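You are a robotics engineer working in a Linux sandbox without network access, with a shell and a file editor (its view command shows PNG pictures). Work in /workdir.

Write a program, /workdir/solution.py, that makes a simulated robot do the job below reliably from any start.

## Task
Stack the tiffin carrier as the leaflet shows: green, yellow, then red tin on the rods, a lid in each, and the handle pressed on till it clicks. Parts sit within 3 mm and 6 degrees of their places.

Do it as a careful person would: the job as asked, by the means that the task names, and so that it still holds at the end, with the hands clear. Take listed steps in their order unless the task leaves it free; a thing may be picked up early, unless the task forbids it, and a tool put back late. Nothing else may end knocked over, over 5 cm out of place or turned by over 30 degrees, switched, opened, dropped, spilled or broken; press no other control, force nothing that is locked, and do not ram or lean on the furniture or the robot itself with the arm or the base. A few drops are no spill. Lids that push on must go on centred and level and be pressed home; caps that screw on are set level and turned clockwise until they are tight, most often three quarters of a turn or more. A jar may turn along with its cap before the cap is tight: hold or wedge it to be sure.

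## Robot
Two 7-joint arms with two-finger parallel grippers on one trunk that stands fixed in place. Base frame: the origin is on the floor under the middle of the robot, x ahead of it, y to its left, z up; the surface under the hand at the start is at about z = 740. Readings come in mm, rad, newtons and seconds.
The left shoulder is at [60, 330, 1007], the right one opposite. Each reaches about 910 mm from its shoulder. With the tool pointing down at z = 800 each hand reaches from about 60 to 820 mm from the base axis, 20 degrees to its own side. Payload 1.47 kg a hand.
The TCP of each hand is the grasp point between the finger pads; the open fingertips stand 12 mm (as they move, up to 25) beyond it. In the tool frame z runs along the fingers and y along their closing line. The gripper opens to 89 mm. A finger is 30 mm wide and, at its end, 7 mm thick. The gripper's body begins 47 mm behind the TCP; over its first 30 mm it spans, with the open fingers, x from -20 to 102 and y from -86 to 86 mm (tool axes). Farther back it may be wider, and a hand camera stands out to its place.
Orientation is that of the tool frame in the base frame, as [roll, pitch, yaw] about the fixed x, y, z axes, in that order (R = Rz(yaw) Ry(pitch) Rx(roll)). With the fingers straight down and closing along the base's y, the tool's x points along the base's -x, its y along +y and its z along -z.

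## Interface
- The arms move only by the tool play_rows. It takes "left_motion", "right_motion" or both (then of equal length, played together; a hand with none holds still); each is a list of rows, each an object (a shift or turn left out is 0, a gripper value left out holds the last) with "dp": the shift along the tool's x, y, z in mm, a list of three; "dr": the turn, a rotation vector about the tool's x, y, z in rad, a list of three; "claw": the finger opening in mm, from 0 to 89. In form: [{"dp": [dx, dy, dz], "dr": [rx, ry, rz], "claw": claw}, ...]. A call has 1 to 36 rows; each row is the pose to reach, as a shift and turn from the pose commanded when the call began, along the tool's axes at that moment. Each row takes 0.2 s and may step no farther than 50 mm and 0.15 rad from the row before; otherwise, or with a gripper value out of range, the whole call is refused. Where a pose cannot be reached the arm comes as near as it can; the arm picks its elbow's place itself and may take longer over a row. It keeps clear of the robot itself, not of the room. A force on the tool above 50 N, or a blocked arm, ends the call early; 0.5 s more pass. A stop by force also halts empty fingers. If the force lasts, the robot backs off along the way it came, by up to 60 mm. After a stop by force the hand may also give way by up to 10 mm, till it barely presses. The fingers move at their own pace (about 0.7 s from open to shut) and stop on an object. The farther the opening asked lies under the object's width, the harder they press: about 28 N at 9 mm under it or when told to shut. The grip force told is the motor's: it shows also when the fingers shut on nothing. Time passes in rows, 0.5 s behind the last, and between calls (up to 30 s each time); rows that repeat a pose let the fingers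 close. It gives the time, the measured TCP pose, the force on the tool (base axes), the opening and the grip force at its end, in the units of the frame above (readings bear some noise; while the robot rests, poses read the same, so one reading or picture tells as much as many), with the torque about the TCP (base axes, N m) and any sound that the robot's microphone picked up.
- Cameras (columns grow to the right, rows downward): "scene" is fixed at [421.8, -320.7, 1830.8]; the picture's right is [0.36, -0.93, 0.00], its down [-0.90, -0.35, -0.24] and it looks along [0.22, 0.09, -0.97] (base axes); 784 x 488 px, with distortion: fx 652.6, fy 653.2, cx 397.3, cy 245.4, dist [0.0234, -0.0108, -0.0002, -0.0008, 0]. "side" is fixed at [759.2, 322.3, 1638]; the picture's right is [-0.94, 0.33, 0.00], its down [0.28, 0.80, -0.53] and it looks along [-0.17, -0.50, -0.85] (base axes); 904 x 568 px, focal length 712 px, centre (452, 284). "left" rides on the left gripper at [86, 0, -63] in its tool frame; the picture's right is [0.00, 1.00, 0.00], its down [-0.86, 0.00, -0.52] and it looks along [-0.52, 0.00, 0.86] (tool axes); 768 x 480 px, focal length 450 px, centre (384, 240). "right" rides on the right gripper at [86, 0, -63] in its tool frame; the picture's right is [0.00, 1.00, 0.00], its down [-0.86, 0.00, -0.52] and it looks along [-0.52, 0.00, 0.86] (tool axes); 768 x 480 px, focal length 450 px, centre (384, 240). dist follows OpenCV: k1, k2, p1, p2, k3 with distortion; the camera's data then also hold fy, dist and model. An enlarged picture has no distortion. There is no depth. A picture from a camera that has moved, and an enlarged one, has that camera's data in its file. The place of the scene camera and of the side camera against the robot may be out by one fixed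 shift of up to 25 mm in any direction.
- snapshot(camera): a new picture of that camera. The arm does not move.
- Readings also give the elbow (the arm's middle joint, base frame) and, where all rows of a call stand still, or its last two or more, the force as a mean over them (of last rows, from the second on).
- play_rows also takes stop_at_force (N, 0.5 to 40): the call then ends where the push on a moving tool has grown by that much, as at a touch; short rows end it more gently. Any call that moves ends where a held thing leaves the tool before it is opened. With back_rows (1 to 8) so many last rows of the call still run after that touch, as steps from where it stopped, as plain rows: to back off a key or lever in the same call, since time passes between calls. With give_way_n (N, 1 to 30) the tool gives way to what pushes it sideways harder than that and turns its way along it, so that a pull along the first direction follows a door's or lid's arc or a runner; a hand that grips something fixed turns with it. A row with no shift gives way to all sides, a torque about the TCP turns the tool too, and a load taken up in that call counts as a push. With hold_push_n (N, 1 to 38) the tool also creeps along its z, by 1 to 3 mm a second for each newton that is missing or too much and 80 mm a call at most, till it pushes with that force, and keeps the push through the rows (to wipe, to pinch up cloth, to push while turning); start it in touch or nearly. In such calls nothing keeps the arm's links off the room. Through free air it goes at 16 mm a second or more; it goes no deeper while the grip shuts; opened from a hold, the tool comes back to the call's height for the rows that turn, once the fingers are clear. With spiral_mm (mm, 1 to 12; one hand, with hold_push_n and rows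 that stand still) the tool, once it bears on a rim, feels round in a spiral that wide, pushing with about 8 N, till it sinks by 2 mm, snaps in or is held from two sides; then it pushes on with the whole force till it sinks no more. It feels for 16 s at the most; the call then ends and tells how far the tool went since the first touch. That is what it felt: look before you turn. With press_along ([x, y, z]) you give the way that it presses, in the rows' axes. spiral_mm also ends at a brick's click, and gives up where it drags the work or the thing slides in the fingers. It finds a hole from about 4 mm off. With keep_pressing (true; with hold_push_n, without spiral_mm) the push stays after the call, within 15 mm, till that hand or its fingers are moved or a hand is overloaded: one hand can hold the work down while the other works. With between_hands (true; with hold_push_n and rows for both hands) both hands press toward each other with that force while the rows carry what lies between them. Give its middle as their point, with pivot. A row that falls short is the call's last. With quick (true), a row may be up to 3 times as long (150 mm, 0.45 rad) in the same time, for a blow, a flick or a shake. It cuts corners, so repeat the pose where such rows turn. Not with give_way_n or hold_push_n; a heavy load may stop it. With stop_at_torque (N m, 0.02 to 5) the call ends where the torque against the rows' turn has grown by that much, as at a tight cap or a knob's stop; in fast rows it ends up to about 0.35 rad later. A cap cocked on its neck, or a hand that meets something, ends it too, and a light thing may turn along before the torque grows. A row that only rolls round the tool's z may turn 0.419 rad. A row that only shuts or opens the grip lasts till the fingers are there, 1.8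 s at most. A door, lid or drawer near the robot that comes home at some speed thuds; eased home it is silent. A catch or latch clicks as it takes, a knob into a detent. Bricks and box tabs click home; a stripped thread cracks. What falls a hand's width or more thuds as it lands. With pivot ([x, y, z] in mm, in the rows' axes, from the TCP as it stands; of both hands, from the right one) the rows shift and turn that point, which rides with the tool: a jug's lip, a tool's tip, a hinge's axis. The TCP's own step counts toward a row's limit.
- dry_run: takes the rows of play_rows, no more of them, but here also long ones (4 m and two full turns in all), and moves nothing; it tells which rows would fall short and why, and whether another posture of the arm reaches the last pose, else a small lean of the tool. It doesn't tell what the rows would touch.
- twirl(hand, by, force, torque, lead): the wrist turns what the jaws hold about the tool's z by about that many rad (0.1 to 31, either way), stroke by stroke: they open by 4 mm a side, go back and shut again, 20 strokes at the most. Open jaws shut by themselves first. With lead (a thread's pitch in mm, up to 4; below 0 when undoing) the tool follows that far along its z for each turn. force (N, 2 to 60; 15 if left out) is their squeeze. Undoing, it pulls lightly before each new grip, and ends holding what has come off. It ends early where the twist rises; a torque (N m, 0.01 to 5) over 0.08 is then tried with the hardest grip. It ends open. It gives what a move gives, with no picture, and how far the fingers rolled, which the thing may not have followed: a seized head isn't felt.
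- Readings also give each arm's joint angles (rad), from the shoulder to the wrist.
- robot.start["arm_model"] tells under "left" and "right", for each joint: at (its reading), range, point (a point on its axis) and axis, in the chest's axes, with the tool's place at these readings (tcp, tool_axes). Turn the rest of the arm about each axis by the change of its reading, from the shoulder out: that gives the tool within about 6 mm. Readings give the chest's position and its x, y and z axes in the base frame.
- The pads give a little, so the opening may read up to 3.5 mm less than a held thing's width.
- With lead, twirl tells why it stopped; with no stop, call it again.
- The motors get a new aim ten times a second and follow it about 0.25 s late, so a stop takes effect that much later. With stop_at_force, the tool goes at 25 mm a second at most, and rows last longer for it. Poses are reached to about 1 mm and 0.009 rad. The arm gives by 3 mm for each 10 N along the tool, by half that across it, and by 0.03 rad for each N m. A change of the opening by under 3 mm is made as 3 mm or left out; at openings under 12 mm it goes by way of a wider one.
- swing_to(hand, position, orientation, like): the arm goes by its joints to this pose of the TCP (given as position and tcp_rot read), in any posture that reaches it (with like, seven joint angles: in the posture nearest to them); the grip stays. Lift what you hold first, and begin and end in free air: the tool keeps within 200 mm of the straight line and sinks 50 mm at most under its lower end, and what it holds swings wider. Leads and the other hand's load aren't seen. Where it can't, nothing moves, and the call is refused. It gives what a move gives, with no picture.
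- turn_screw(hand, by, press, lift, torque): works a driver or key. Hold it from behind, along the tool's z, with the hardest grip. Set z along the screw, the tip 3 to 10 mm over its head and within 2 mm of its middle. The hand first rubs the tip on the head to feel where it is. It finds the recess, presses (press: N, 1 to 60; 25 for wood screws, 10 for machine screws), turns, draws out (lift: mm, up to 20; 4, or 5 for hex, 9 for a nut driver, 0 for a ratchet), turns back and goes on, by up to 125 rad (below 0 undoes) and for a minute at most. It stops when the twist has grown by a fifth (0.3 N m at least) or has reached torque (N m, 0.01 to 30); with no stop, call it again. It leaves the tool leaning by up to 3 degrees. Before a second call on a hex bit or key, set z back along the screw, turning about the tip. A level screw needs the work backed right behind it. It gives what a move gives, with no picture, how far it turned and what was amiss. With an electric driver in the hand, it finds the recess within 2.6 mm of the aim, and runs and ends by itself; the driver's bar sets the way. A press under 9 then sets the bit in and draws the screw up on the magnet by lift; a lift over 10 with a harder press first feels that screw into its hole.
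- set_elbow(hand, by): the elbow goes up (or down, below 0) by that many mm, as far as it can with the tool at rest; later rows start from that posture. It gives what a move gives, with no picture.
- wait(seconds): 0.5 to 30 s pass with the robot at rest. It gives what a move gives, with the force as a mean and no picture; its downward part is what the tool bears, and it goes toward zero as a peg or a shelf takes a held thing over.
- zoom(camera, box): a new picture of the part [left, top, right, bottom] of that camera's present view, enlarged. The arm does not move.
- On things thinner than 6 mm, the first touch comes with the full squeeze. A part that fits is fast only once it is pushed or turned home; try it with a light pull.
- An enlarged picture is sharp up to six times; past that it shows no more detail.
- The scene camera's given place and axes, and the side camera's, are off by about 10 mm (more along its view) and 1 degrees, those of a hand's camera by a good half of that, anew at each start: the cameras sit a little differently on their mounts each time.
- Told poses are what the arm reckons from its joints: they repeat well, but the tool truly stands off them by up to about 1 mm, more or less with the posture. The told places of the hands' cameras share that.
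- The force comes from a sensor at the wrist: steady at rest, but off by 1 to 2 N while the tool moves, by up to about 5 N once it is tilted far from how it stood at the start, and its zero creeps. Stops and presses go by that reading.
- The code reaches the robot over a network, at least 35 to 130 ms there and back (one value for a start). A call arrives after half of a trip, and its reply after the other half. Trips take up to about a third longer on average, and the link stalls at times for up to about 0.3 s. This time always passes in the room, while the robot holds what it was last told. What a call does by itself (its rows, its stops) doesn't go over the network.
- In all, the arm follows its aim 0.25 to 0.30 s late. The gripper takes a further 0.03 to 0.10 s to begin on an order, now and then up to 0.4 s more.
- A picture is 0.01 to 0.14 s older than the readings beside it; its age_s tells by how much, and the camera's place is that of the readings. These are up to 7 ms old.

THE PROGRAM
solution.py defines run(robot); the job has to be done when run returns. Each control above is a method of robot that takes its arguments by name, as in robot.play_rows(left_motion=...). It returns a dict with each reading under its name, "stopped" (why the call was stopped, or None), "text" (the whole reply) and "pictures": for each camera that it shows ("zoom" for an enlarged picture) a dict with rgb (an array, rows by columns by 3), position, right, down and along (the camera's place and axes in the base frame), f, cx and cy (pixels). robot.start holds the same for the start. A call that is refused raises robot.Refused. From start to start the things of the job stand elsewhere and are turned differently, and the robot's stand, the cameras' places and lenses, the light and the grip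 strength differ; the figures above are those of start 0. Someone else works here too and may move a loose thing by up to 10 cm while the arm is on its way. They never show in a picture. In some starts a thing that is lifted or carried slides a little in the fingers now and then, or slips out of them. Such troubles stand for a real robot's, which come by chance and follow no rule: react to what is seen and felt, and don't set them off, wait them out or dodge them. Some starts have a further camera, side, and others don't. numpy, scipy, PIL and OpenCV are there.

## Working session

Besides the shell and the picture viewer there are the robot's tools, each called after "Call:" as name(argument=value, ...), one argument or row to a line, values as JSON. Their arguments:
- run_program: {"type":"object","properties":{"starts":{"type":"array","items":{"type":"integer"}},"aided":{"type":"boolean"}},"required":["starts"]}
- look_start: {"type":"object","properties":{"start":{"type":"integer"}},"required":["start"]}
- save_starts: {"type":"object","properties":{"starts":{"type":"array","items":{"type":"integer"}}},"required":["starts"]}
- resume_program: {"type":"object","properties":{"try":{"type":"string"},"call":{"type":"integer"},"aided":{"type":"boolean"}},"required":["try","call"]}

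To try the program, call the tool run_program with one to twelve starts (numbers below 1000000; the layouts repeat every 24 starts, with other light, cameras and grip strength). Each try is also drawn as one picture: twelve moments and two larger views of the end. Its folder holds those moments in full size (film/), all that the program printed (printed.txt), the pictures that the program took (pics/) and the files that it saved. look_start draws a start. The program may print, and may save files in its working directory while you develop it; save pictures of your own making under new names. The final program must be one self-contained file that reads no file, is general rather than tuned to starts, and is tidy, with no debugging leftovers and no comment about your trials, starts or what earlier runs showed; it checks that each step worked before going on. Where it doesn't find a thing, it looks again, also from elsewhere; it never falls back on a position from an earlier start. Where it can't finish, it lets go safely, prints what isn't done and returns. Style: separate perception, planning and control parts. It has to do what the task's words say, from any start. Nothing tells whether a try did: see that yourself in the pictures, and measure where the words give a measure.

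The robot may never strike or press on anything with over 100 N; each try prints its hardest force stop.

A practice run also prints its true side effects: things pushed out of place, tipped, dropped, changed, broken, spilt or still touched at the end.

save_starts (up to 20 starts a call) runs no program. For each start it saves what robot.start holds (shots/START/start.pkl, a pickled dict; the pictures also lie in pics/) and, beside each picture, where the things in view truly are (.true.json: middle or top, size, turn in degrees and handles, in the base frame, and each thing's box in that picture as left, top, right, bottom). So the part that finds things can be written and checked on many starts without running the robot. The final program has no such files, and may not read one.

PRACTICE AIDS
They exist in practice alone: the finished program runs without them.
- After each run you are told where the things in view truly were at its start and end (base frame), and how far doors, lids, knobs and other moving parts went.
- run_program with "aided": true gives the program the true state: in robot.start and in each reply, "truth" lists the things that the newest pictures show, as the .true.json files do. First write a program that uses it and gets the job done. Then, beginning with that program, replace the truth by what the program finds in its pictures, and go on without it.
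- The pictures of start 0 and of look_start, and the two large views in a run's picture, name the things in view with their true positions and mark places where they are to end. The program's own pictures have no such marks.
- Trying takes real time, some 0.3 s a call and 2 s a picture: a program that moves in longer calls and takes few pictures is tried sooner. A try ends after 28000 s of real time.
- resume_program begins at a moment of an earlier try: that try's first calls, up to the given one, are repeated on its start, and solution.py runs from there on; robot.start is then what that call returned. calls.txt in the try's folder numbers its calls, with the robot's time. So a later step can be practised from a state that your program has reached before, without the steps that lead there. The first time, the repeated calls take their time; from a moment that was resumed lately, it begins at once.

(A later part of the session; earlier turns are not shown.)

```bash
cd /workdir && cat src/3a_arm.py src/3b_plan.py
```

```text
# ========================================================================================= planning

TRAVEL_HEIGHT = TABLE + ROD_HEIGHT + 50  # an empty hand passes over everything here
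CARRY_LEVEL, PASS_LEVEL = 62.0, ROD_HEIGHT + 18  # a held part passes over loose parts, and rods
APPROACH, LIFT = 35.0, 45.0  # the straight stretches into a grasp and out of a part's place
LEAST_ROOM, GOOD_ROOM = 2.5, 12.0  # between the arm and other things
PART_BERTH, STACK_BERTH = 130.0, 165.0  # that a carried part gives others, middle to middle
TIPPING_ROLL = 22 * DEGREE  # a handle that is let go at this roll tips upright
DETOUR_COST, REPEAT_COST = 3.5, 1.0
LEANS = np.array([0, 6, -6, 12, -12, 20, -20, 28, 36]) * DEGREE
SPOTS = np.array([(x, y, TABLE) for x in range(380, 760, 45) for y in range(-590, 420, 45)], float)


class Trouble(Exception):
    """A step can't be done, or didn't go as planned."""


class Arm:
    """What one arm can reach."""

    LEAST_REACH, REACH = 160.0, 641.0  # from shoulder to wrist
    WRIST_BEHIND, WRIST_ASIDE, MOST_TWIST = 247.0, 76.0, 125 * DEGREE
    CAMERA = np.array([86.0, 0.0, -63.0])

    def __init__(self, side):
        self.side, self.sign = side, 1 if side == "left" else -1
        self.shoulder = np.array([60.0, 330.0 * self.sign, 1007.0])
        self.ready = tool_pose((540, 330 * self.sign, 1020), 0.0)
        self.park = tool_pose((300, 370 * self.sign, 1020), 0.0)

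    def outward(self, pose):
        """The bearing from the shoulder."""
        return bearing(pose[:3, 3] - self.shoulder)

    def twist(self, tool):
        """How far the last joint is from the middle of its range, with the elbow up."""
        return wrap(yaw_and_lean(tool)[0] - self.outward(tool))

    def elbow_swing(self, tool, elbow):
        """How far the elbow is beside the upright plane through shoulder and tool."""
        return abs((elbow - self.shoulder) @ heading(self.outward(tool) + np.pi / 2))

    def wrist(self, tool, origin):
        """The middle of the wrist's cross joint, for a forearm that comes from this origin."""
        axis = tool[:3, 2]
        behind = tool[:3, 3] - self.WRIST_BEHIND * axis
        toward = origin - behind
        return behind + self.WRIST_ASIDE * unit(toward - (toward @ axis) * axis)

    def reaches(self, tool):
        return length(self.wrist(tool, self.shoulder) - self.shoulder) < self.REACH

    def faces(self, point, across=110):
        """Whether a point is on this arm's side of the table, or not far across."""
        return self.sign * point[1] > -across

    def covers(self, point):
        """Whether a point is in the zone where this arm works at ease."""
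        return self.faces(point) and 320 < length(point[:2] - self.shoulder[:2]) < 660

    def strain(self, tool):
        """A cost for working at this pose; infinite if the arm can't, or would meet the other."""
        wrist = self.wrist(tool, self.shoulder)
        if not (self.LEAST_REACH < length(wrist - self.shoulder) < self.REACH
                and self.faces(wrist) and self.faces(tool[:3, 3], across=140)):
            return np.inf
        twist = abs(self.twist(tool)) / self.MOST_TWIST
        return twist ** 2 if twist < 1 else np.inf

    def clearance(self, tool, gap, points):
        """The least distance from the points to gripper, wrist and forearm, be it low or steep."""
        links = []
        for origin in (self.shoulder, self.shoulder + 500 * Z):
            wrist = self.wrist(tool, origin)
            right = unit(np.cross(origin - wrist, tool[:3, 2]))
            links += [Tube(wrist - 55 * right, wrist + 105 * right, 52),
                      Tube(wrist + 70 * right, origin, 45)]
        return min(gripper_shape(gap).distance(apply(inverse(tool), points)),
                   Shape(links).distance(points))

    def state(self, tool, twist=None):
        """Position, yaw and lean; between two such states the wrist never winds up."""
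        yaw, lean = yaw_and_lean(tool)
        middle = self.outward(tool) + (twist or 0.0)
        return np.r_[tool[:3, 3], middle + wrap(yaw - middle), lean]

    def leaning_out(self, tool, angle):
        """The tool after its fingers have been pointed away from the shoulder by this angle."""
        return nudged(tool, np.r_[0, 0, 0, angle * heading(self.outward(tool) - np.pi / 2)])

    def within_reach(self, tool):
        """The tool at the same place, leaning out as much as it takes to get there."""
        for angle in np.arange(0, 45, 3) * DEGREE:
            if self.reaches(self.leaning_out(tool, angle)):
                return self.leaning_out(tool, angle)
        raise Trouble(f"a place is out of the {self.side} arm's reach")

    def viewpoint(self, target, height, twist=0.0, lean=0.0, slant=0.22):
        """A tool at this height whose camera sees the target, at this slant to the fingers."""
        level = tool_pose(target, self.outward(make_pose(target)) + twist)
        for angle in np.arange(lean, 61 * DEGREE, 5 * DEGREE):
            tool = self.leaning_out(level, angle) @ make_pose(-self.CAMERA)
            sight = tool[:3, :3] @ (Z - slant * X)
            tool = shifted(tool, sight * (height - tool[2, 3]) / sight[2])
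            if self.reaches(tool):
                return tool
        raise Trouble(f"a place is out of the {self.side} camera's sight")


def between(start, end, shares):
    """Tool poses at these shares of the way from one state to another."""
    states = start + (end - start) * np.array(shares)[:, None]
    return [tool_pose(state[:3], state[3], state[4:]) for state in states]


@dataclass
class Grasp:
    """The tool's pose in a part's frame.

    With a floor gap, the fingertips feel for the floor under them and grip that far off it.
    """

    pose: np.ndarray
    cost: float
    floor_gap: float = 0.0


@dataclass
class Hold:
    """How a kind of part is held: the fingers' gap on it and off it, and how it may shift in them.

    The leeway counts in the tool's axes, about the point of the part's axis at this height.
    """

    grasps: list
    width: float
    opening: float
    height: float
    leeway: np.ndarray


@dataclass
class Transfer:
    """An arm's taking a part by a grasp to a goal, which is on the stack or on the table."""

    arm: Arm
    grasp: Grasp
    goal: np.ndarray
    cost: float
    stacks: bool


def pinch(point, yaw, lean, overlap, aside=0.0):
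    """The tool with the point between its pads and their lowest corner this far below it."""
    inset = (overlap - (PAD_HALF_WIDTH - abs(aside)) * abs(np.sin(lean))) / np.cos(lean)
    return (tool_pose(point, yaw, lean * heading(yaw - np.pi / 2)[:2])
            @ make_pose((aside, 0, inset - FINGERTIP)))


def tin_grasps():
    """By the wall, about midway between the ears."""
    offsets = np.array([0, 15, -15, 30, -30, 45, -45]) * DEGREE
    for offset, side, flip, lean in itertools.product(offsets, HALF_TURNS, HALF_TURNS, LEANS):
        rim = 49.5 * heading(offset + side + np.pi / 2) + Z * TIN_HEIGHT
        yield Grasp(pinch(rim, offset + side + flip, lean, 21), 2 * abs(offset) + 5 * abs(lean))


def lid_grasps():
    """By the knob."""
    for yaw, lean in itertools.product(np.arange(0, 360, 30) * DEGREE, LEANS):
        yield Grasp(pinch(Z * 9, yaw, lean, 5.5, min(40 * lean, 10)), 5 * abs(lean), floor_gap=2.4)


def handle_grasps():
    """By the grip: from its top, or from either side for when it lies."""
    rolls = np.array([0, 8, 16, 25, 35, 82, 90, 96, 104, 110]) * DEGREE
    rolls, leans = np.unique([rolls, -rolls]), np.unique([LEANS, -LEANS])
    for x, roll, flip, lean in itertools.product((0, 20, -20), rolls, HALF_TURNS, leans):
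        grip, cost = make_pose((x, 0, GRIP_HEIGHT), turn(X * roll)), 5 * abs(lean) + abs(x) / 20
        if abs(roll) < np.pi / 4:
            yield Grasp(grip @ pinch(ORIGIN, flip, lean, 16), cost + 4 * abs(roll))
        else:
            yield Grasp(grip @ pinch(ORIGIN, flip, lean, GRIP_RADIUS - 1.5),
                        cost + 4 * abs(abs(roll) - np.pi / 2), floor_gap=1.0)


HOLDS = {
    "tin": Hold(list(tin_grasps()), 5.0, 22, 38, MM_AND_DEGREES * [0.7, 0.5, 4, 2, 3, 3]),
    "lid": Hold(list(lid_grasps()), 17.8, 32, 9, MM_AND_DEGREES * [3, 1, 3, 3, 3, 0.1]),
    "handle": Hold(list(handle_grasps()), 15.9, 24, 40, MM_AND_DEGREES * [3, 0.5, 3, 4, 3, 0.5]),
}


def lies_flat(tool):
    return tool[2, 2] > -0.7


def backed_off(tool, distance):
    """The tool moved off what is between its fingers: up along their pads or, if flat, level."""
    if lies_flat(tool):
        return shifted(tool, -1.6 * distance * unit(tool[:3, 2] * (X + Y)))
    return shifted(tool, distance * unit(Z - tool[2, 1] * tool[:3, 1]))


def crowding(arm, tool, gap, obstacles):
    """A cost for the things that the hand passes closely on its way down to this pose."""
    points = np.vstack([obstacle.points for obstacle in obstacles])
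    points = points[(points[:, 2] > TABLE + 60) | (length(points[:, :2] - tool[:2, 3]) < 150)]
    least, near = arm.clearance(tool, gap, points), backed_off(tool, APPROACH)
    for height in np.linspace(near[2, 3], max(near[2, 3], TRAVEL_HEIGHT), 4):
        least = min(least, arm.clearance(arm.within_reach(at_height(near, height)), gap, points))
        if least < LEAST_ROOM:
            return np.inf
    return 0.3 * max(GOOD_ROOM - least, 0)


def overhang(tool, part):
    """A cost for camera or knuckles sticking out behind a part toward the leaning leaflet."""
    bulges = apply(tool, [(108, 13, -60), (108, -13, -60), (0, 68, -35), (0, -68, -35)])
    farthest = (bulges[:, 0] - 0.55 * (bulges[:, 2] - TABLE)).max()
    return 0.1 * max(farthest - max(part.points[:, 0].max(), SPOTS[:, 0].max() + RADIUS), 0)


def pick_options(arm, part, scene):
    """The grasps by which this arm can take the part from above, each with what it costs.

    A pose that was tried before costs more, so that a failure isn't repeated for long.
    """
    hold, options = HOLDS[part.kind], []
    for grasp in hold.grasps:
        tool = part.pose @ grasp.pose
        cost = grasp.cost + arm.strain(backed_off(tool, APPROACH)) if tool[2, 2] < -0.75 else np.inf
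        if cost < np.inf:
            cost += crowding(arm, tool, hold.opening, scene.others(part)) + overhang(tool, part)
        if cost < np.inf:
            repeats = sum(unlikeness(tool, tried) < 30 for tried in scene.tried)
            options.append((cost + REPEAT_COST * repeats, grasp))
    return options


def best_transfer(arm, part, options, goals, obstacles, stacks=False):
    """The transfer by the cheapest pair of grasp and goal, or None."""
    height = TABLE + (PASS_LEVEL if stacks else CARRY_LEVEL)
    pairs = [(cost + arm.strain(at_height(goal, height) @ grasp.pose), grasp, goal)
             for cost, grasp in options for goal in goals if (goal @ grasp.pose)[2, 2] < -0.31]
    least, best = np.inf, None
    for cost, grasp, goal in sorted(pairs, key=lambda pair: pair[0]):
        if cost >= least:
            break
        cost += crowding(arm, goal @ grasp.pose, HOLDS[part.kind].opening, obstacles)
        if cost < least:
            least, best = cost, Transfer(arm, grasp, goal, cost, stacks)
    return best


def plan_stacking(arm, part, scene):
    """A transfer that takes the part straight to its place on the stack, or None."""
    seat, obstacles = scene.stack.pose @ scene.next_place(), scene.others(part)
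    yaws = np.arange(0, 360, 15) * DEGREE if part.kind == "lid" else HALF_TURNS
    goals = [seat @ make_pose(rotation=turn(Z * yaw)) for yaw in yaws]
    options = pick_options(arm, part, scene)
    return best_transfer(arm, part, options, goals, obstacles, stacks=True)


def plan_setting_down(arm, taker, part, options, scene):
    """A transfer to a free spot where the taker arm gets at the part easily, or None.

    Where its grasp allows, the taker stands a lying handle on the edge of its bar, to tip upright.
    """
    obstacles = scene.others(part)

    def awkwardness(spot):
        room = min(length(spot[:2] - other.middle[:2]) - 50 * (other is scene.stack)
                   for other in obstacles)
        stretch = max(length(spot[:2] - taker.shoulder[:2]) - 560, 0)
        return length(spot - part.middle) + 12 * max(170 - room, 0) + 3 * stretch

    spots = sorted((spot for spot in SPOTS if arm.covers(spot) and taker.covers(spot)),
                   key=awkwardness)[:25]
    stances = [(0.0 if part.upright else LYING_ROLL, np.arange(0, 360, 45) * DEGREE)]
    if arm is taker and not part.upright:
        stances.insert(0, (TIPPING_ROLL, HALF_TURNS))
    for (roll, yaws), spot in itertools.product(stances, spots):
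        goals = [make_pose(spot + Z * BAR_HALF_WIDTH * np.sin(roll),
                           turn(Z * (taker.outward(make_pose(spot)) + yaw)) @ turn(X * way))
                 for yaw in yaws for way in {roll, -roll}]
        plan = best_transfer(arm, part, options, goals, obstacles)
        if plan:
            return plan
    return None


def plan_transfer(main, helper, part, scene):
    """The part's next move: onto the stack if that is easy, else to where it is easier to take."""
    direct = plan_stacking(main, part, scene) if part.upright else None
    if direct and direct.cost < DETOUR_COST:
        return direct
    plans = [direct] + [plan_setting_down(arm, main, part, pick_options(arm, part, scene), scene)
                        for arm in (main, helper)]
    if not any(plans):
        raise Trouble(f"the {part.name} can't be taken where it lies")

    def total_cost(plan):
        if plan.stacks:
            return plan.cost
        last = plan_stacking(main, part.at(on_table(plan.goal)), scene)
        detours = 1 if part.at(plan.goal).upright else 2
        return plan.cost + DETOUR_COST * detours + (last.cost if last else np.inf)

    return min(filter(None, plans), key=total_cost)


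def plan_pressing(arm, stack):
    """The tool with its shut fingertips across the grip of the handle on the stack."""
    top = apply(stack.pose, Z * (STEPS[-1].seat + GRIP_HEIGHT + GRIP_RADIUS))
    above = min((tool_pose(top + Z * 45, bearing(stack.pose[:3, 1]) + flip) for flip in HALF_TURNS),
                key=lambda tool: abs(arm.twist(tool)))
    return make_pose(top, arm.within_reach(above)[:3, :3]) @ make_pose(-Z * fingertip_depth(0))


def corners(arm, start, ends, obstacles):
    """A short way from the start to one of the ends that keeps to bare table where it can.

    Each end is a point with a cost for going there.
    """
    ends, end_costs = zip(*ends)
    nodes = np.vstack([start, ends, [spot for spot in SPOTS if arm.covers(spot)]])[:, :2]
    legs = nodes - nodes[:, None]
    samples = nodes[:, None] + legs * np.linspace(0, 1, 12)[:, None, None, None]
    nearness = sum(np.maximum((STACK_BERTH if obstacle.kind == "frame" else PART_BERTH)
                              - length(samples - obstacle.middle[:2]), 0) for obstacle in obstacles)
    costs, before = dijkstra(length(legs) * (1 + nearness.mean(0) / 8) + 50, indices=0,
                             return_predecessors=True)
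    way = [1 + np.argmin((costs + 15 * nearness[0, :, 0])[1:1 + len(ends)] + end_costs)]
    while way[0]:
        way.insert(0, before[way[0]])
    return nodes[way]


def plan_route(arm, part, grasp, tool, ends, obstacles):
    """Tool poses that carry the part to an end, turned like this tool, as low as is safe."""
    way = corners(arm, part.pose[:3, 3], ends, obstacles)
    covered = np.r_[0, np.cumsum(length(np.diff(way, axis=0)) + 1)]
    turned = between(arm.state(part.pose @ grasp.pose), arm.state(tool), covered / covered[-1])
    points, held = np.vstack([obstacle.points for obstacle in obstacles]), inverse(grasp.pose)

    def above(corner, level):
        carried = part.at(turned[corner] @ held)
        shift = np.r_[way[corner] - carried.pose[:2, 3], TABLE + level - carried.points[:, 2].min()]
        return arm.within_reach(shifted(turned[corner], shift))

    def clear(pose):
        return min(arm.clearance(pose, HOLDS[part.kind].opening, points),
                   part.shape.distance(apply(inverse(pose @ held), points))) > GOOD_ROOM - 1

    route, lifted = [], part.points[:, 2].min() - TABLE + LIFT
    for corner in range(len(way) - 1):
        for level in np.maximum((CARRY_LEVEL, 95, 130, PASS_LEVEL), 0 if corner else lifted):
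            leg = [above(corner, level), above(corner + 1, level)]
            if all(map(clear, between(*map(arm.state, leg), np.linspace(0, 1, 20)))):
                break
        route += leg
    return route


def staging_points(arm, stack):
    """Places where a part can be raised, with a cost where it would come in across a rod's tip."""
    around = [(apply(stack.pose, STACK_BERTH * heading(angle)), 450 * (abs(np.cos(angle)) > 0.4))
              for angle in np.arange(0, 360, 10) * DEGREE]
    return [(point, cost) for point, cost in around if arm.covers(point)] or around
```

```bash
cd /workdir && cat src/4_control.py
```

```text
# ========================================================================================== control

ROW_SECONDS, MOST_ROWS = 0.2, 36
SPEED, SLOW_SPEED, FEELING_SPEED, TURN_SPEED = 150.0, 60.0, 8.0, 0.45
LIGHT_TOUCH, FIRM_TOUCH, CLICK_FORCES = 4, 12, (22, 30, 38)
SEATING_TRIES, CLOSE_LOOKS = 3, 5
LOOKOUTS = [(540, 150), (770, 150), (770, -330), (540, -330), (650, -60), (430, -100), (650, -560),
            (430, -520), (850, -120), (650, 380), (430, 330)]


def eased(rows):
    """The shares of a way that so many rows reach, if it begins and ends slowly."""
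    time = np.linspace(0, 1, rows + 1)[1:]
    return time * time * (3 - 2 * time)


class Hand:
    """One arm with its gripper and camera. The aim is the pose that it was last sent to."""

    READING_VARIANCE = np.diag([0.5 ** 2] * 3 + [0.003 ** 2] * 3)
    ELBOW_UP = [0.0, 0.05, 0.0, 1.9, 0.0, 1.2, 0.0]

    def __init__(self, robot, side):
        self.robot, self.side, self.arm = robot, side, Arm(side)
        self.reading, self.mount = robot.start, None
        self.clicked = self.stuck = False
        self.aim, self.aim_variance = self.pose, self.READING_VARIANCE

    def call(self, control, **arguments):
        try:
            return control(**arguments)
        except self.robot.Refused as refusal:
            raise Trouble(f"the robot refused: {refusal}") from refusal

    def read(self, name):
        return self.reading[f"{self.side}_{name}"]

    @property
    def pose(self):
        return make_pose(self.read("position"),
                         Rotation.from_euler("xyz", self.read("tcp_rot")).as_matrix())

    @property
    def gap(self):
        return self.read("finger_gap")

    @property
    def holding(self):
        return self.gap > 1.5 and self.read("grip_force") > 8

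    def look(self):
        """A view of this hand's camera. The first that shows the fingers well sets the mount."""
        picture = self.call(self.robot.snapshot, camera=self.side)["pictures"][self.side]
        if self.mount is None:
            self.mount = measure_mount(picture, self.pose, self.gap)
        fingers = Part("fingers", fingers_shape(self.gap, margin=2), self.pose)
        return View(picture, self.mount, [fingers])

    def reset_aim(self):
        self.aim, self.aim_variance = self.pose, self.READING_VARIANCE

    def track_aim(self, goal):
        """Rows count from the aim, which the robot doesn't tell: a Kalman filter estimates it."""
        lever = np.eye(6)
        lever[:3, 3:] = np.cross(np.eye(3), goal[:3, 3] - self.aim[:3, 3]).T
        variance = lever @ self.aim_variance @ lever.T + 0.01 * self.READING_VARIANCE
        gain = variance @ np.linalg.inv(variance + self.READING_VARIANCE)
        self.aim = nudged(goal, gain @ difference(self.pose, goal))
        self.aim_variance = variance - gain @ variance

    def play(self, poses, gap=None, **options):
        """Plays one row for each pose. Tells whether a touch ended them."""
        steps = [inverse(self.aim) @ pose for pose in poses]
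        rows = [{"dp": step[:3, 3].tolist(), "dr": turn_vector(step).tolist()} for step in steps]
        if gap is not None:
            rows[0]["claw"] = float(gap)
        was_holding = self.holding and gap is None
        self.reading = self.call(self.robot.play_rows, **{f"{self.side}_motion": rows}, **options)
        heard = [text for text in self.reading["text"].splitlines() if text.startswith("heard")]
        self.clicked |= any(sound in text for text in heard for sound in ("snap", "click"))
        stopped, miss = self.reading["stopped"], length(self.pose[:3, 3] - poses[-1][:3, 3])
        if stopped or miss > (10 if options else 3) or "hold_push_n" in options:
            self.reset_aim()
        else:
            self.track_aim(poses[-1])
        if was_holding and not self.holding:
            raise Trouble("the part left the fingers")
        if not options and (stopped or miss > 12):
            self.stuck = True
            raise Trouble(f"the {self.side} hand didn't arrive: {stopped or 'out of reach'}")
        return bool(stopped)

    def move(self, goal, gap=None, speed=SPEED):
        """Goes straight to the goal, easing in and out; the wrist turns the way that unwinds it."""
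        start = self.arm.state(self.aim, self.arm.sign * self.read("joint angles")[6])
        end = self.arm.state(goal)
        way = end - start
        seconds = max(length(way[:3]) / speed, (abs(way[3]) + length(way[4:])) / TURN_SPEED)
        rows = int(seconds / ROW_SECONDS) + 3
        calls = int(np.ceil(rows / MOST_ROWS))
        for call in range(calls):
            self.play(between(start, end, (call + eased(rows // calls)) / calls), gap)

    def rise(self):
        """Goes up till the fingers are above everything; a stuck hand turns upright meanwhile."""
        top, way = at_height(self.aim, TRAVEL_HEIGHT), TRAVEL_HEIGHT - self.aim[2, 3]
        if self.stuck:
            top = straightened(top)
        if way > LIFT and not self.arm.reaches(top):
            self.move(self.arm.within_reach(shifted(self.aim, Z * LIFT)))
        if way > 5:
            self.move(self.arm.within_reach(top))

    def travel(self, goal, gap=None):
        """Takes the empty hand over everything to the goal, and keeps the elbow up."""
        self.rise()
        if self.stuck or abs(self.read("joint angles")[2]) > 1.7:
            self.untwist()
        self.move(goal, gap)
        if self.arm.elbow_swing(self.aim, self.read("elbow")) > 60:
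            with suppress(Trouble):
                self.reading = self.call(self.robot.set_elbow, hand=self.side, by=200)

    def untwist(self):
        """Brings the arm back to the posture that the plans count on."""
        ready = self.arm.ready
        with suppress(Trouble):
            self.move(ready)
        with suppress(Trouble):
            self.reading = self.call(
                self.robot.swing_to, hand=self.side, position=ready[:3, 3].tolist(),
                orientation=Rotation.from_matrix(ready[:3, :3]).as_euler("xyz").tolist(),
                like=self.ELBOW_UP)
            self.reset_aim()
        self.stuck = False

    def park(self):
        if unlikeness(self.aim, self.arm.park) > 10:
            self.travel(self.arm.park)

    def feel(self, shift, force=LIGHT_TOUCH):
        """Goes slowly by the shift, but only as far as to a touch. Tells whether it touched."""
        rows = min(int(length(shift) / FEELING_SPEED / ROW_SECONDS) + 1, MOST_ROWS)
        return self.play([shifted(self.aim, shift * share) for share in eased(rows)],
                         stop_at_force=force)

    def grip(self, gap):
        self.play([self.aim], gap)

    def release(self, gap):
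        """Stops pushing, opens the fingers, wider if they lie flat, and takes them off the part."""
        self.play([self.pose])
        self.grip(min(gap + 6 * lies_flat(self.aim), WIDEST_GAP))
        self.move(self.arm.within_reach(backed_off(self.aim, APPROACH)), speed=SLOW_SPEED)
        self.rise()

    def press(self, force, **options):
        """Presses straight down with this force."""
        down = self.aim[:3, :3].T @ -Z
        self.play([self.aim] * 8, hold_push_n=force, press_along=down.tolist(), **options)


class Hands:
    """Both hands. The main one stacks; the helper passes it the parts that it can't take."""

    def __init__(self, robot):
        self.main, self.helper = Hand(robot, "right"), Hand(robot, "left")

    def __iter__(self):
        return iter((self.main, self.helper))

    def choose_main(self, point):
        self.main, self.helper = sorted(self, key=lambda hand: length(hand.arm.shoulder - point))

    def use(self, arm):
        """The hand of this arm, once the other one is out of its way."""
        other, hand = sorted(self, key=lambda hand: hand.arm is arm)
        other.park()
        return hand


class Scout:
    """Takes the hands' cameras where they are needed, to keep the scene up to date."""

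    def __init__(self, hands, scene):
        self.hands, self.scene = hands, scene
        self.survey_leans = deque([35 * DEGREE, 15 * DEGREE])
        self.stack_views = deque([(1060, 0.0), (1060, 0.9), (1120, -0.9)])

    def look_at(self, target, height, **how):
        hand = self.hands.use(next(hand.arm for hand in self.hands if hand.arm.faces(target)))
        hand.travel(hand.arm.viewpoint(target, height, **how), gap=60)
        return hand.look()

    def survey(self, enough):
        """Looks over the table till enough is found, first where a part was last seen.

        If that is in vain, later looks are taken from other places.
        """
        near, lookouts = self.scene.last_seen, LOOKOUTS
        if near is not None:
            lookouts = sorted([near[:2], *LOOKOUTS], key=lambda spot: length(near[:2] - spot))
        for spot in lookouts:
            if enough():
                return
            self.scene.note_parts(
                self.look_at(np.r_[spot, TABLE], 1070, lean=self.survey_leans[0], slant=0.52))
        self.survey_leans.rotate(-1)
        self.stack_views.rotate(-1)

    def find_frame(self):
        self.survey(self.scene.complete)
        if not self.scene.stack:
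            raise Trouble("the frame isn't to be found")
        self.hands.choose_main(self.scene.stack.middle)

    def check_stack(self):
        """Measures the stack; the scene counts a step once a picture shows its part in place."""
        if not self.scene.stack:
            self.find_frame()
        for height, twist in self.stack_views:
            target = apply(self.scene.stack.pose, Z * 130)
            if self.scene.note_stack(self.look_at(target, height, twist=twist, slant=0.33)):
                return
        raise Trouble("the frame isn't to be seen")

    def locate(self, name):
        """A loose part of this name as a close look shows it now; one on the stack goes first."""
        for _ in range(CLOSE_LOOKS):
            self.survey(lambda: not self.scene.lacks(name))
            if not self.scene.named(name):
                break
            part = min(self.scene.named(name), key=lambda part: (
                not self.scene.at_stack(part), length(part.middle - self.hands.main.arm.shoulder)))
            self.scene.forget(part)
            view = self.look_at(part.middle, max(TRAVEL_HEIGHT, part.middle[2] + 150))
            for seen in self.scene.note_parts(view):
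                if seen.name == name and length(seen.middle - part.middle) < 45:
                    return seen
        raise Trouble(f"no {name} is to be found")


@dataclass
class Load:
    """A part, as it lay, that a hand has taken by a grasp."""

    hand: Hand
    part: Part
    grasp: Grasp

    def held_at(self, tool):
        return self.part.at(tool @ inverse(self.grasp.pose))


class Handler:
    """Takes, carries and places parts."""

    def __init__(self, hands, scene):
        self.hands, self.scene, self.load = hands, scene, None

    def pick(self, arm, part, grasp):
        """Grips the part, after a last look from right above it."""
        hand, hold = self.hands.use(arm), HOLDS[part.kind]
        self.scene.tried.append(part.pose @ grasp.pose)
        near = backed_off(part.pose @ grasp.pose, APPROACH)
        hand.travel(arm.within_reach(at_height(near, max(near[2, 3], TRAVEL_HEIGHT))), hold.opening)
        hand.move(near)
        part = measure_part(hand.look(), part, [self.scene.stack])
        if part.match < GOOD_MATCH:
            raise Trouble(f"the {part.name} has moved")
        tool = part.pose @ grasp.pose
        hand.move(backed_off(tool, APPROACH - 8))
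        deepest = backed_off(tool, -7) if grasp.floor_gap else tool
        hand.feel(deepest[:3, 3] - hand.aim[:3, 3])
        if hand.pose[2, 3] > tool[2, 3] + 7:
            raise Trouble(f"the fingers met something above the {part.name}")
        if grasp.floor_gap:
            hand.move(shifted(hand.aim, Z * grasp.floor_gap))
        hand.grip(0)
        if not hand.holding or abs(hand.gap - hold.width) > 2.5:
            hand.release(hold.opening)
            raise Trouble(f"the fingers missed the {part.name}")
        self.scene.forget(part)
        self.load = Load(hand, part, grasp)

    def carry(self, turned, ends):
        """Takes the held part to one of the ends, and turns the tool like this pose on the way."""
        hand, grasp, held = self.load.hand, self.load.grasp, self.load.held_at(self.load.hand.aim)
        for tool in plan_route(hand.arm, held, grasp, turned, ends, self.scene.others()):
            if unlikeness(tool, hand.aim) > 4:
                hand.move(tool)

    def let_go(self):
        load, self.load = self.load, None
        load.hand.release(HOLDS[load.part.kind].opening)

    def set_down(self, goal):
        """Puts the held part on the table."""
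        hand, tool = self.load.hand, goal @ self.load.grasp.pose
        self.carry(straightened(tool) if lies_flat(tool) else tool, [(goal[:3, 3], 0)])
        hand.move(shifted(tool, Z * APPROACH))
        hand.feel(-Z * (APPROACH + 10))
        self.scene.loose.append(self.load.part.at(goal))
        self.let_go()

    def lift_over_rods(self, goal):
        hand, part = self.load.hand, self.load.part
        over = at_height(goal, TABLE + PASS_LEVEL) @ self.load.grasp.pose
        if not self.scene.at_stack(part):
            self.carry(over, staging_points(hand.arm, self.scene.stack))
            hand.move(hand.arm.within_reach(at_height(hand.aim, over[2, 3])))
        elif hand.feel(Z * (over[2, 3] - hand.aim[2, 3]), FIRM_TOUCH):
            raise Trouble(f"the {part.name} is caught on the frame")
        hand.move(over)

    def line_up(self, place, level):
        """Brings the held part over its place on the frame, by one picture that shows both."""
        hand, hold = self.load.hand, HOLDS[self.load.part.kind]
        view, tool = hand.look(), hand.pose
        held = self.load.held_at(tool)
        pivot = make_pose(apply(held.pose, Z * hold.height), tool[:3, :3])
        held = fit(view, held, hold.leeway, [self.scene.stack], pivot)
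        if held.match < SURE_MATCH:
            raise Trouble(f"the {held.name} sits askew in the fingers")
        stack = fit(view, self.scene.stack, doubt(2, 1, 0.2, 0.2), [held])
        if 0 < stack.match < POOR_MATCH:
            raise Trouble("the frame has moved")
        hand.move(stack.pose @ at_height(place, level) @ inverse(held.pose) @ tool)

    def seat(self, depth):
        """Lets the held part down this far, feeling round if it catches. Tells whether it sits."""
        hand = self.load.hand
        home = hand.aim[2, 3] - depth
        hand.feel(-Z * (depth + 3), FIRM_TOUCH)
        if hand.pose[2, 3] > home + 5:
            hand.press(8, spiral_mm=4)
            hand.feel(Z * (home - 3 - hand.pose[2, 3]), FIRM_TOUCH)
        return hand.pose[2, 3] < home + 5

    def put_on(self, goal):
        """Takes the held part over the rods and down to its seat."""
        hand, step = self.load.hand, STEPS[self.scene.steps]
        place, hover = inverse(self.scene.stack.pose) @ goal, step.entry + 7
        self.lift_over_rods(goal)
        self.line_up(place, PASS_LEVEL)
        if hand.feel(Z * (hover - PASS_LEVEL), FIRM_TOUCH / 2):
            raise Trouble(f"the {step.name} met something above its place")
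        for _ in range(SEATING_TRIES):
            self.line_up(place, hover)
            above = hand.aim
            if self.seat(hover - step.seat):
                self.let_go()
                return
            hand.move(shifted(above, Z * 3), speed=SLOW_SPEED)
        raise Trouble(f"the {step.name} doesn't go on")

    def put_aside(self):
        """Sets a part that is still held on a free spot."""
        if not self.load:
            return
        hand, held = self.load.hand, self.load.held_at(self.load.hand.aim)
        self.scene.forget(held)
        if hand.holding:
            plan = plan_setting_down(hand.arm, hand.arm, held, [(0, self.load.grasp)], self.scene)
            if plan:
                self.set_down(plan.goal)

    def empty_hands(self):
        """Sets down what is still held: on a free spot or, failing that, on what is right below."""
        with suppress(Trouble):
            self.put_aside()
        self.load = None
        for hand in self.hands:
            if hand.holding:
                hand.feel(Z * (TABLE - hand.aim[2, 3]))
                hand.release(hand.gap + 14)

    def press_handle(self):
        """Presses on the handle's grip with shut fingers, harder each time, till it clicks."""
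        hand = self.hands.use(self.hands.main.arm)
        hand.travel(shifted(plan_pressing(hand.arm, self.scene.stack), Z * 20), gap=0)
        if not hand.feel(-Z * 30):
            raise Trouble("the fingers missed the handle")
        for force in CLICK_FORCES:
            if not hand.clicked:
                hand.press(force)
        hand.feel(Z * 55, 40)
```

```bash
cd /workdir && cat src/0_head.py src/5_job.py; cat ed.py t_plan.py t_rand.py lg.sh
```

```text
"""Stacks a tiffin carrier: green, yellow and red tin on the rods, a lid in each, then the handle.

Lengths are in mm, angles in rad and forces in N. A pose is a 4 x 4 matrix, in the base frame
unless it says otherwise. Heights count from the floor and levels from the table. The parts are:

  geometry    poses and vectors
  shapes      models of the carrier's parts and of the gripper, and the leaflet's steps
  perception  finds and measures parts by fitting their edges to the hand cameras' pictures
  planning    chooses arms, grasps, goals and routes; it moves nothing
  control     moves the hands: to look, to take, to place and to press
  job         goes through the steps, checks each one and tries again after a setback
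"""
import itertools
from collections import Counter, deque
from contextlib import suppress
from dataclasses import dataclass
from functools import lru_cache

import cv2
import numpy as np
from scipy.ndimage import maximum_filter
from scipy.optimize import least_squares
from scipy.sparse.csgraph import dijkstra
from scipy.spatial.transform import Rotation

# ========================================================================================= geometry

X, Y, Z = np.eye(3)
ORIGIN = np.zeros(3)
DEGREE = np.pi / 180
MM_AND_DEGREES = np.array([1, 1, 1, DEGREE, DEGREE, DEGREE])
HALF_TURNS = (0.0, np.pi)
DOWN = np.diag([1.0, -1.0, -1.0])


def turn(vector):
    """The rotation matrix of a rotation vector."""
    return cv2.Rodrigues(np.asarray(vector, float))[0]


def turn_vector(matrix):
    return Rotation.from_matrix(matrix[:3, :3]).as_rotvec()


def make_pose(position=ORIGIN, rotation=(X, Y, Z)):
    pose = np.eye(4)
    pose[:3, :3], pose[:3, 3] = rotation, position
    return pose


def inverse(pose):
    return make_pose(-pose[:3, :3].T @ pose[:3, 3], pose[:3, :3].T)


def apply(pose, points):
    return np.asarray(points, float) @ pose[:3, :3].T + pose[:3, 3]


def shifted(pose, shift):
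    return make_pose(pose[:3, 3] + shift, pose[:3, :3])


def at_height(pose, height):
    return shifted(pose, Z * (height - pose[2, 3]))


def nudged(pose, step):
    """The pose after a shift (step[:3]) and a turn about its own origin (step[3:])."""
    return make_pose(pose[:3, 3] + step[:3], turn(step[3:]) @ pose[:3, :3])


def turned_about(pose, point, vector):
    return make_pose(point, turn(vector)) @ shifted(pose, -point)


def difference(pose, other):
    """The step that nudges other into pose."""
    return np.r_[pose[:3, 3] - other[:3, 3], turn_vector(pose[:3, :3] @ other[:3, :3].T)]


def length(vector):
    return np.linalg.norm(vector, axis=-1)


def unit(vector):
    return vector / np.maximum(length(vector), 1e-9)[..., None]


def apart(pose, other):
    """How far two poses are from each other as seen from above."""
    return length(pose[:2, 3] - other[:2, 3])


def unlikeness(pose, other):
    """How far two poses are from each other, with a degree counted like a millimetre."""
    return length(difference(pose, other) / MM_AND_DEGREES)


def wrap(angle):
    return (angle + np.pi) % (2 * np.pi) - np.pi


def bearing(vector):
    return np.arctan2(vector[1], vector[0])


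def heading(angle):
    return np.array([np.cos(angle), np.sin(angle), 0.0])


def tool_pose(position, yaw, lean=(0.0, 0.0)):
    """A tool that points down with its x along yaw, and then leans about the base's x and y."""
    return make_pose(position, turn([*lean, 0.0]) @ turn(Z * yaw) @ DOWN)


def yaw_and_lean(tool):
    """The inverse of tool_pose."""
    axis = np.array([tool[1, 2], -tool[0, 2], 0.0])
    lean = unit(axis) * np.arctan2(length(axis), -tool[2, 2])
    return bearing(turn(-lean) @ tool[:3, 0]), lean[:2]


def straightened(tool):
    """The tool without its lean."""
    return tool_pose(tool[:3, 3], yaw_and_lean(tool)[0])


# ============================================================================================== job

MOST_TRIES = 9


class Job:
    """Does the leaflet's steps. Each one counts only once a picture of the stack shows it."""

    def __init__(self, robot):
        self.hands, self.scene = Hands(robot), Scene()
        self.scout, self.handler = Scout(self.hands, self.scene), Handler(self.hands, self.scene)

    def steps_left(self):
        left = [f"put on the {step.name}" for step in STEPS[self.scene.steps:]]
        if left or not self.hands.main.clicked:
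            left.append("press the handle till it clicks")
        return left

    def move_next_part(self):
        """Moves the next part: onto the stack if it can, else to where it is easier to take."""
        self.hands.main.clicked = False
        part = self.scout.locate(STEPS[self.scene.steps].name)
        plan = plan_transfer(self.hands.main.arm, self.hands.helper.arm, part, self.scene)
        self.handler.pick(plan.arm, part, plan.grasp)
        if plan.stacks:
            self.handler.put_on(plan.goal)
        else:
            self.handler.set_down(plan.goal)

    def work(self):
        """Goes on till all is done or one step has used up its tries."""
        tries = Counter()
        while tries[self.scene.steps] < MOST_TRIES:
            tries[self.scene.steps] += 1
            try:
                self.handler.empty_hands()
                self.scout.check_stack()
                if not self.steps_left():
                    return
                if self.scene.steps < len(STEPS):
                    self.move_next_part()
                else:
                    self.handler.press_handle()
            except Trouble as trouble:
                print(f"Setback: {trouble}.")

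    def finish(self):
        """Lets go, takes the hands away, and says what isn't done."""
        for action in (self.handler.empty_hands, *(hand.park for hand in self.hands)):
            with suppress(Trouble):
                action()
        if self.steps_left():
            print(f"Not done: {', '.join(self.steps_left())}.")
        else:
            print("The carrier is stacked and its handle has clicked.")


def run(robot):
    job = Job(robot)
    try:
        job.work()
    except Exception as fault:  # whatever it is, the hands must still let go
        print(f"Stopping on a fault: {fault!r}.")
    job.finish()
def sub(f,*pairs):
    f='/workdir/src/'+f+'.py'; s=open(f).read()
    for a,b in pairs:
        if isinstance(a,tuple): i=s.index(a[0]); j=s.index(a[1],i) if a[1] else len(s); s=s[:i]+b+s[j:]
        else: assert a in s,(f,a); s=s.replace(a,b)
    open(f,'w').write(s)
from dev import *
from truthlib import truth
from multiprocessing import Pool
def scene_of(i,rng=None):
    sc=Scene()
    for t in truth(i):
        k=KIND.get(t['name'],'tin'); P=make_pose(t['centre'],turn(Z*t['yaw']*DEGREE)@turn(X*t['tilt']*DEGREE))@make_pose(-Z*MID[k])
        p=Part(t['name'] if k=='tin' else k,SHAPES[k],P)
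        if k=='frame': sc.stack=p
        else: sc.loose.append(p)
    return sc
def grow(sc):
    n=STEPS[sc.steps].name; sc.stacked.append(Part(n,SHAPES[n.split()[-1]],sc.next_place())); sc.stack=stack_of(sc.stacked,sc.stack.pose)
def work(i):
    sc=scene_of(i); arms=sorted([Arm('left'),Arm('right')],key=lambda a:length(a.shoulder-sc.stack.middle)); main=arms[0]; out=[f'{i} {main.side[0]} {sc.complete()}']; t0=time.time(); n=0
    while sc.steps<7 and n<16:
        n+=1; name=STEPS[sc.steps].name
        if not sc.named(name): out.append('NO '+name); grow(sc); continue
        part=min(sc.named(name),key=lambda p:length(p.middle-main.shoulder))
        try: plan=plan_transfer(*arms,part,sc)
        except Trouble: out.append('FAIL '+name+str(part.middle.round())); sc.forget(part); grow(sc); continue
        arm,direct,total=plan.arm,plan.stacks,plan.cost; plan=plan.grasp,plan.goal
        g,goal=plan; sc.forget(part)
        tool=(at_height(goal,TABLE+PASS_LEVEL) if direct else goal)@g.pose; tool=tool if tool[2,2]<-.7 else tool_pose(tool[:3,3],yaw_and_lean(tool)[0]); r=plan_route(arm,part,g,tool,staging_points(arm,sc.stack) if direct else [(goal[:3,3],0)],sc.others())
        lv=[round(part.at(t@inverse(g.pose)).points[:,2].min()-740) for t in r[::2]]
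        out.append(f"{name[0]}{'' if direct else '>'+arm.side[0].upper()}{g.cost:.1f}/{total:.0f}{'' if max(lv)<70 else lv}{'*'*(len(lv)-1)}")
        if direct: grow(sc)
        else: sc.loose.append(part.at(make_pose(np.r_[goal[:2,3],740],turn(Z*bearing(goal[:3,0]))) if goal[2,2]>.7 else goal))
    return ' '.join(out)+f' {time.time()-t0:.0f}s'
if __name__=='__main__':
    for r in Pool(2).map(work,range(24)): print(r)
from t_plan import *
def job(seed):
    rng=np.random.default_rng(seed); sc=Scene()
    f=np.array([rng.uniform(516,711),rng.uniform(-190,0),740]); sc.stack=Part('frame',SHAPES['frame'],make_pose(f,turn(Z*rng.uniform(0,6.3))))
    for _ in range(6): grow(sc)
    while 1:
        h=f+rng.uniform(115,190)*heading(rng.uniform(-.7,.7)); roll=rng.choice([0,96,96,96])*DEGREE
        p=Part('handle',SHAPES['handle'],make_pose(h+Z*(10 if roll else 24),turn(Z*rng.uniform(0,6.3))@turn(X*roll))@make_pose(-Z*24))
        if h[0]<840 and sc.stack.shape.distance(apply(inverse(sc.stack.pose),p.points))>32: break
    arms=Arm('right'),Arm('left'); out=[f'{seed} {f[:2].round()} {bearing(sc.stack.pose[:3,0])/DEGREE:.0f} {h[:2].round()} {bearing(p.pose[:3,0])/DEGREE:.0f} {"lying" if roll else "up"}']
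    for n in range(5):
        sc.loose=[p]
        try: plan=plan_transfer(*arms,p,sc)
        except Trouble: return ' '.join(out)+' FAIL'
        out.append(f'{plan.arm.side[0]}{plan.grasp.cost:.1f}/{plan.cost:.0f}')
        if plan.stacks: return ' '.join(out)
        p=p.at(on_table(plan.goal) if plan.goal[2,2]>.7 else plan.goal)
    return ' '.join(out)+' FAIL loop'
if __name__=='__main__':
    R=Pool(2).map(job,range(60)); print('\n'.join(r for r in R if 'FAIL' in r))
#!/bin/bash
# lg.sh RUN PATTERN BEFORE AFTER [max matches]; X = extra lines to drop
grep -m ${5:-1} -B$3 -A$4 -E "$2" /workdir/runs/$1/log.txt | grep -vE "${X:-^$}" | sed 's/  */ /g; s/vs truth/T/; s/stopped in row [0-9]* ([a-z ]*)://; s/; the commanded pose is now the measured one//; s/, /,/g' | if [ -z "$Q" ]; then sed 's/ q \[[^]]*\]//'; else cat; fi | cut -c1-${W:-170}
```

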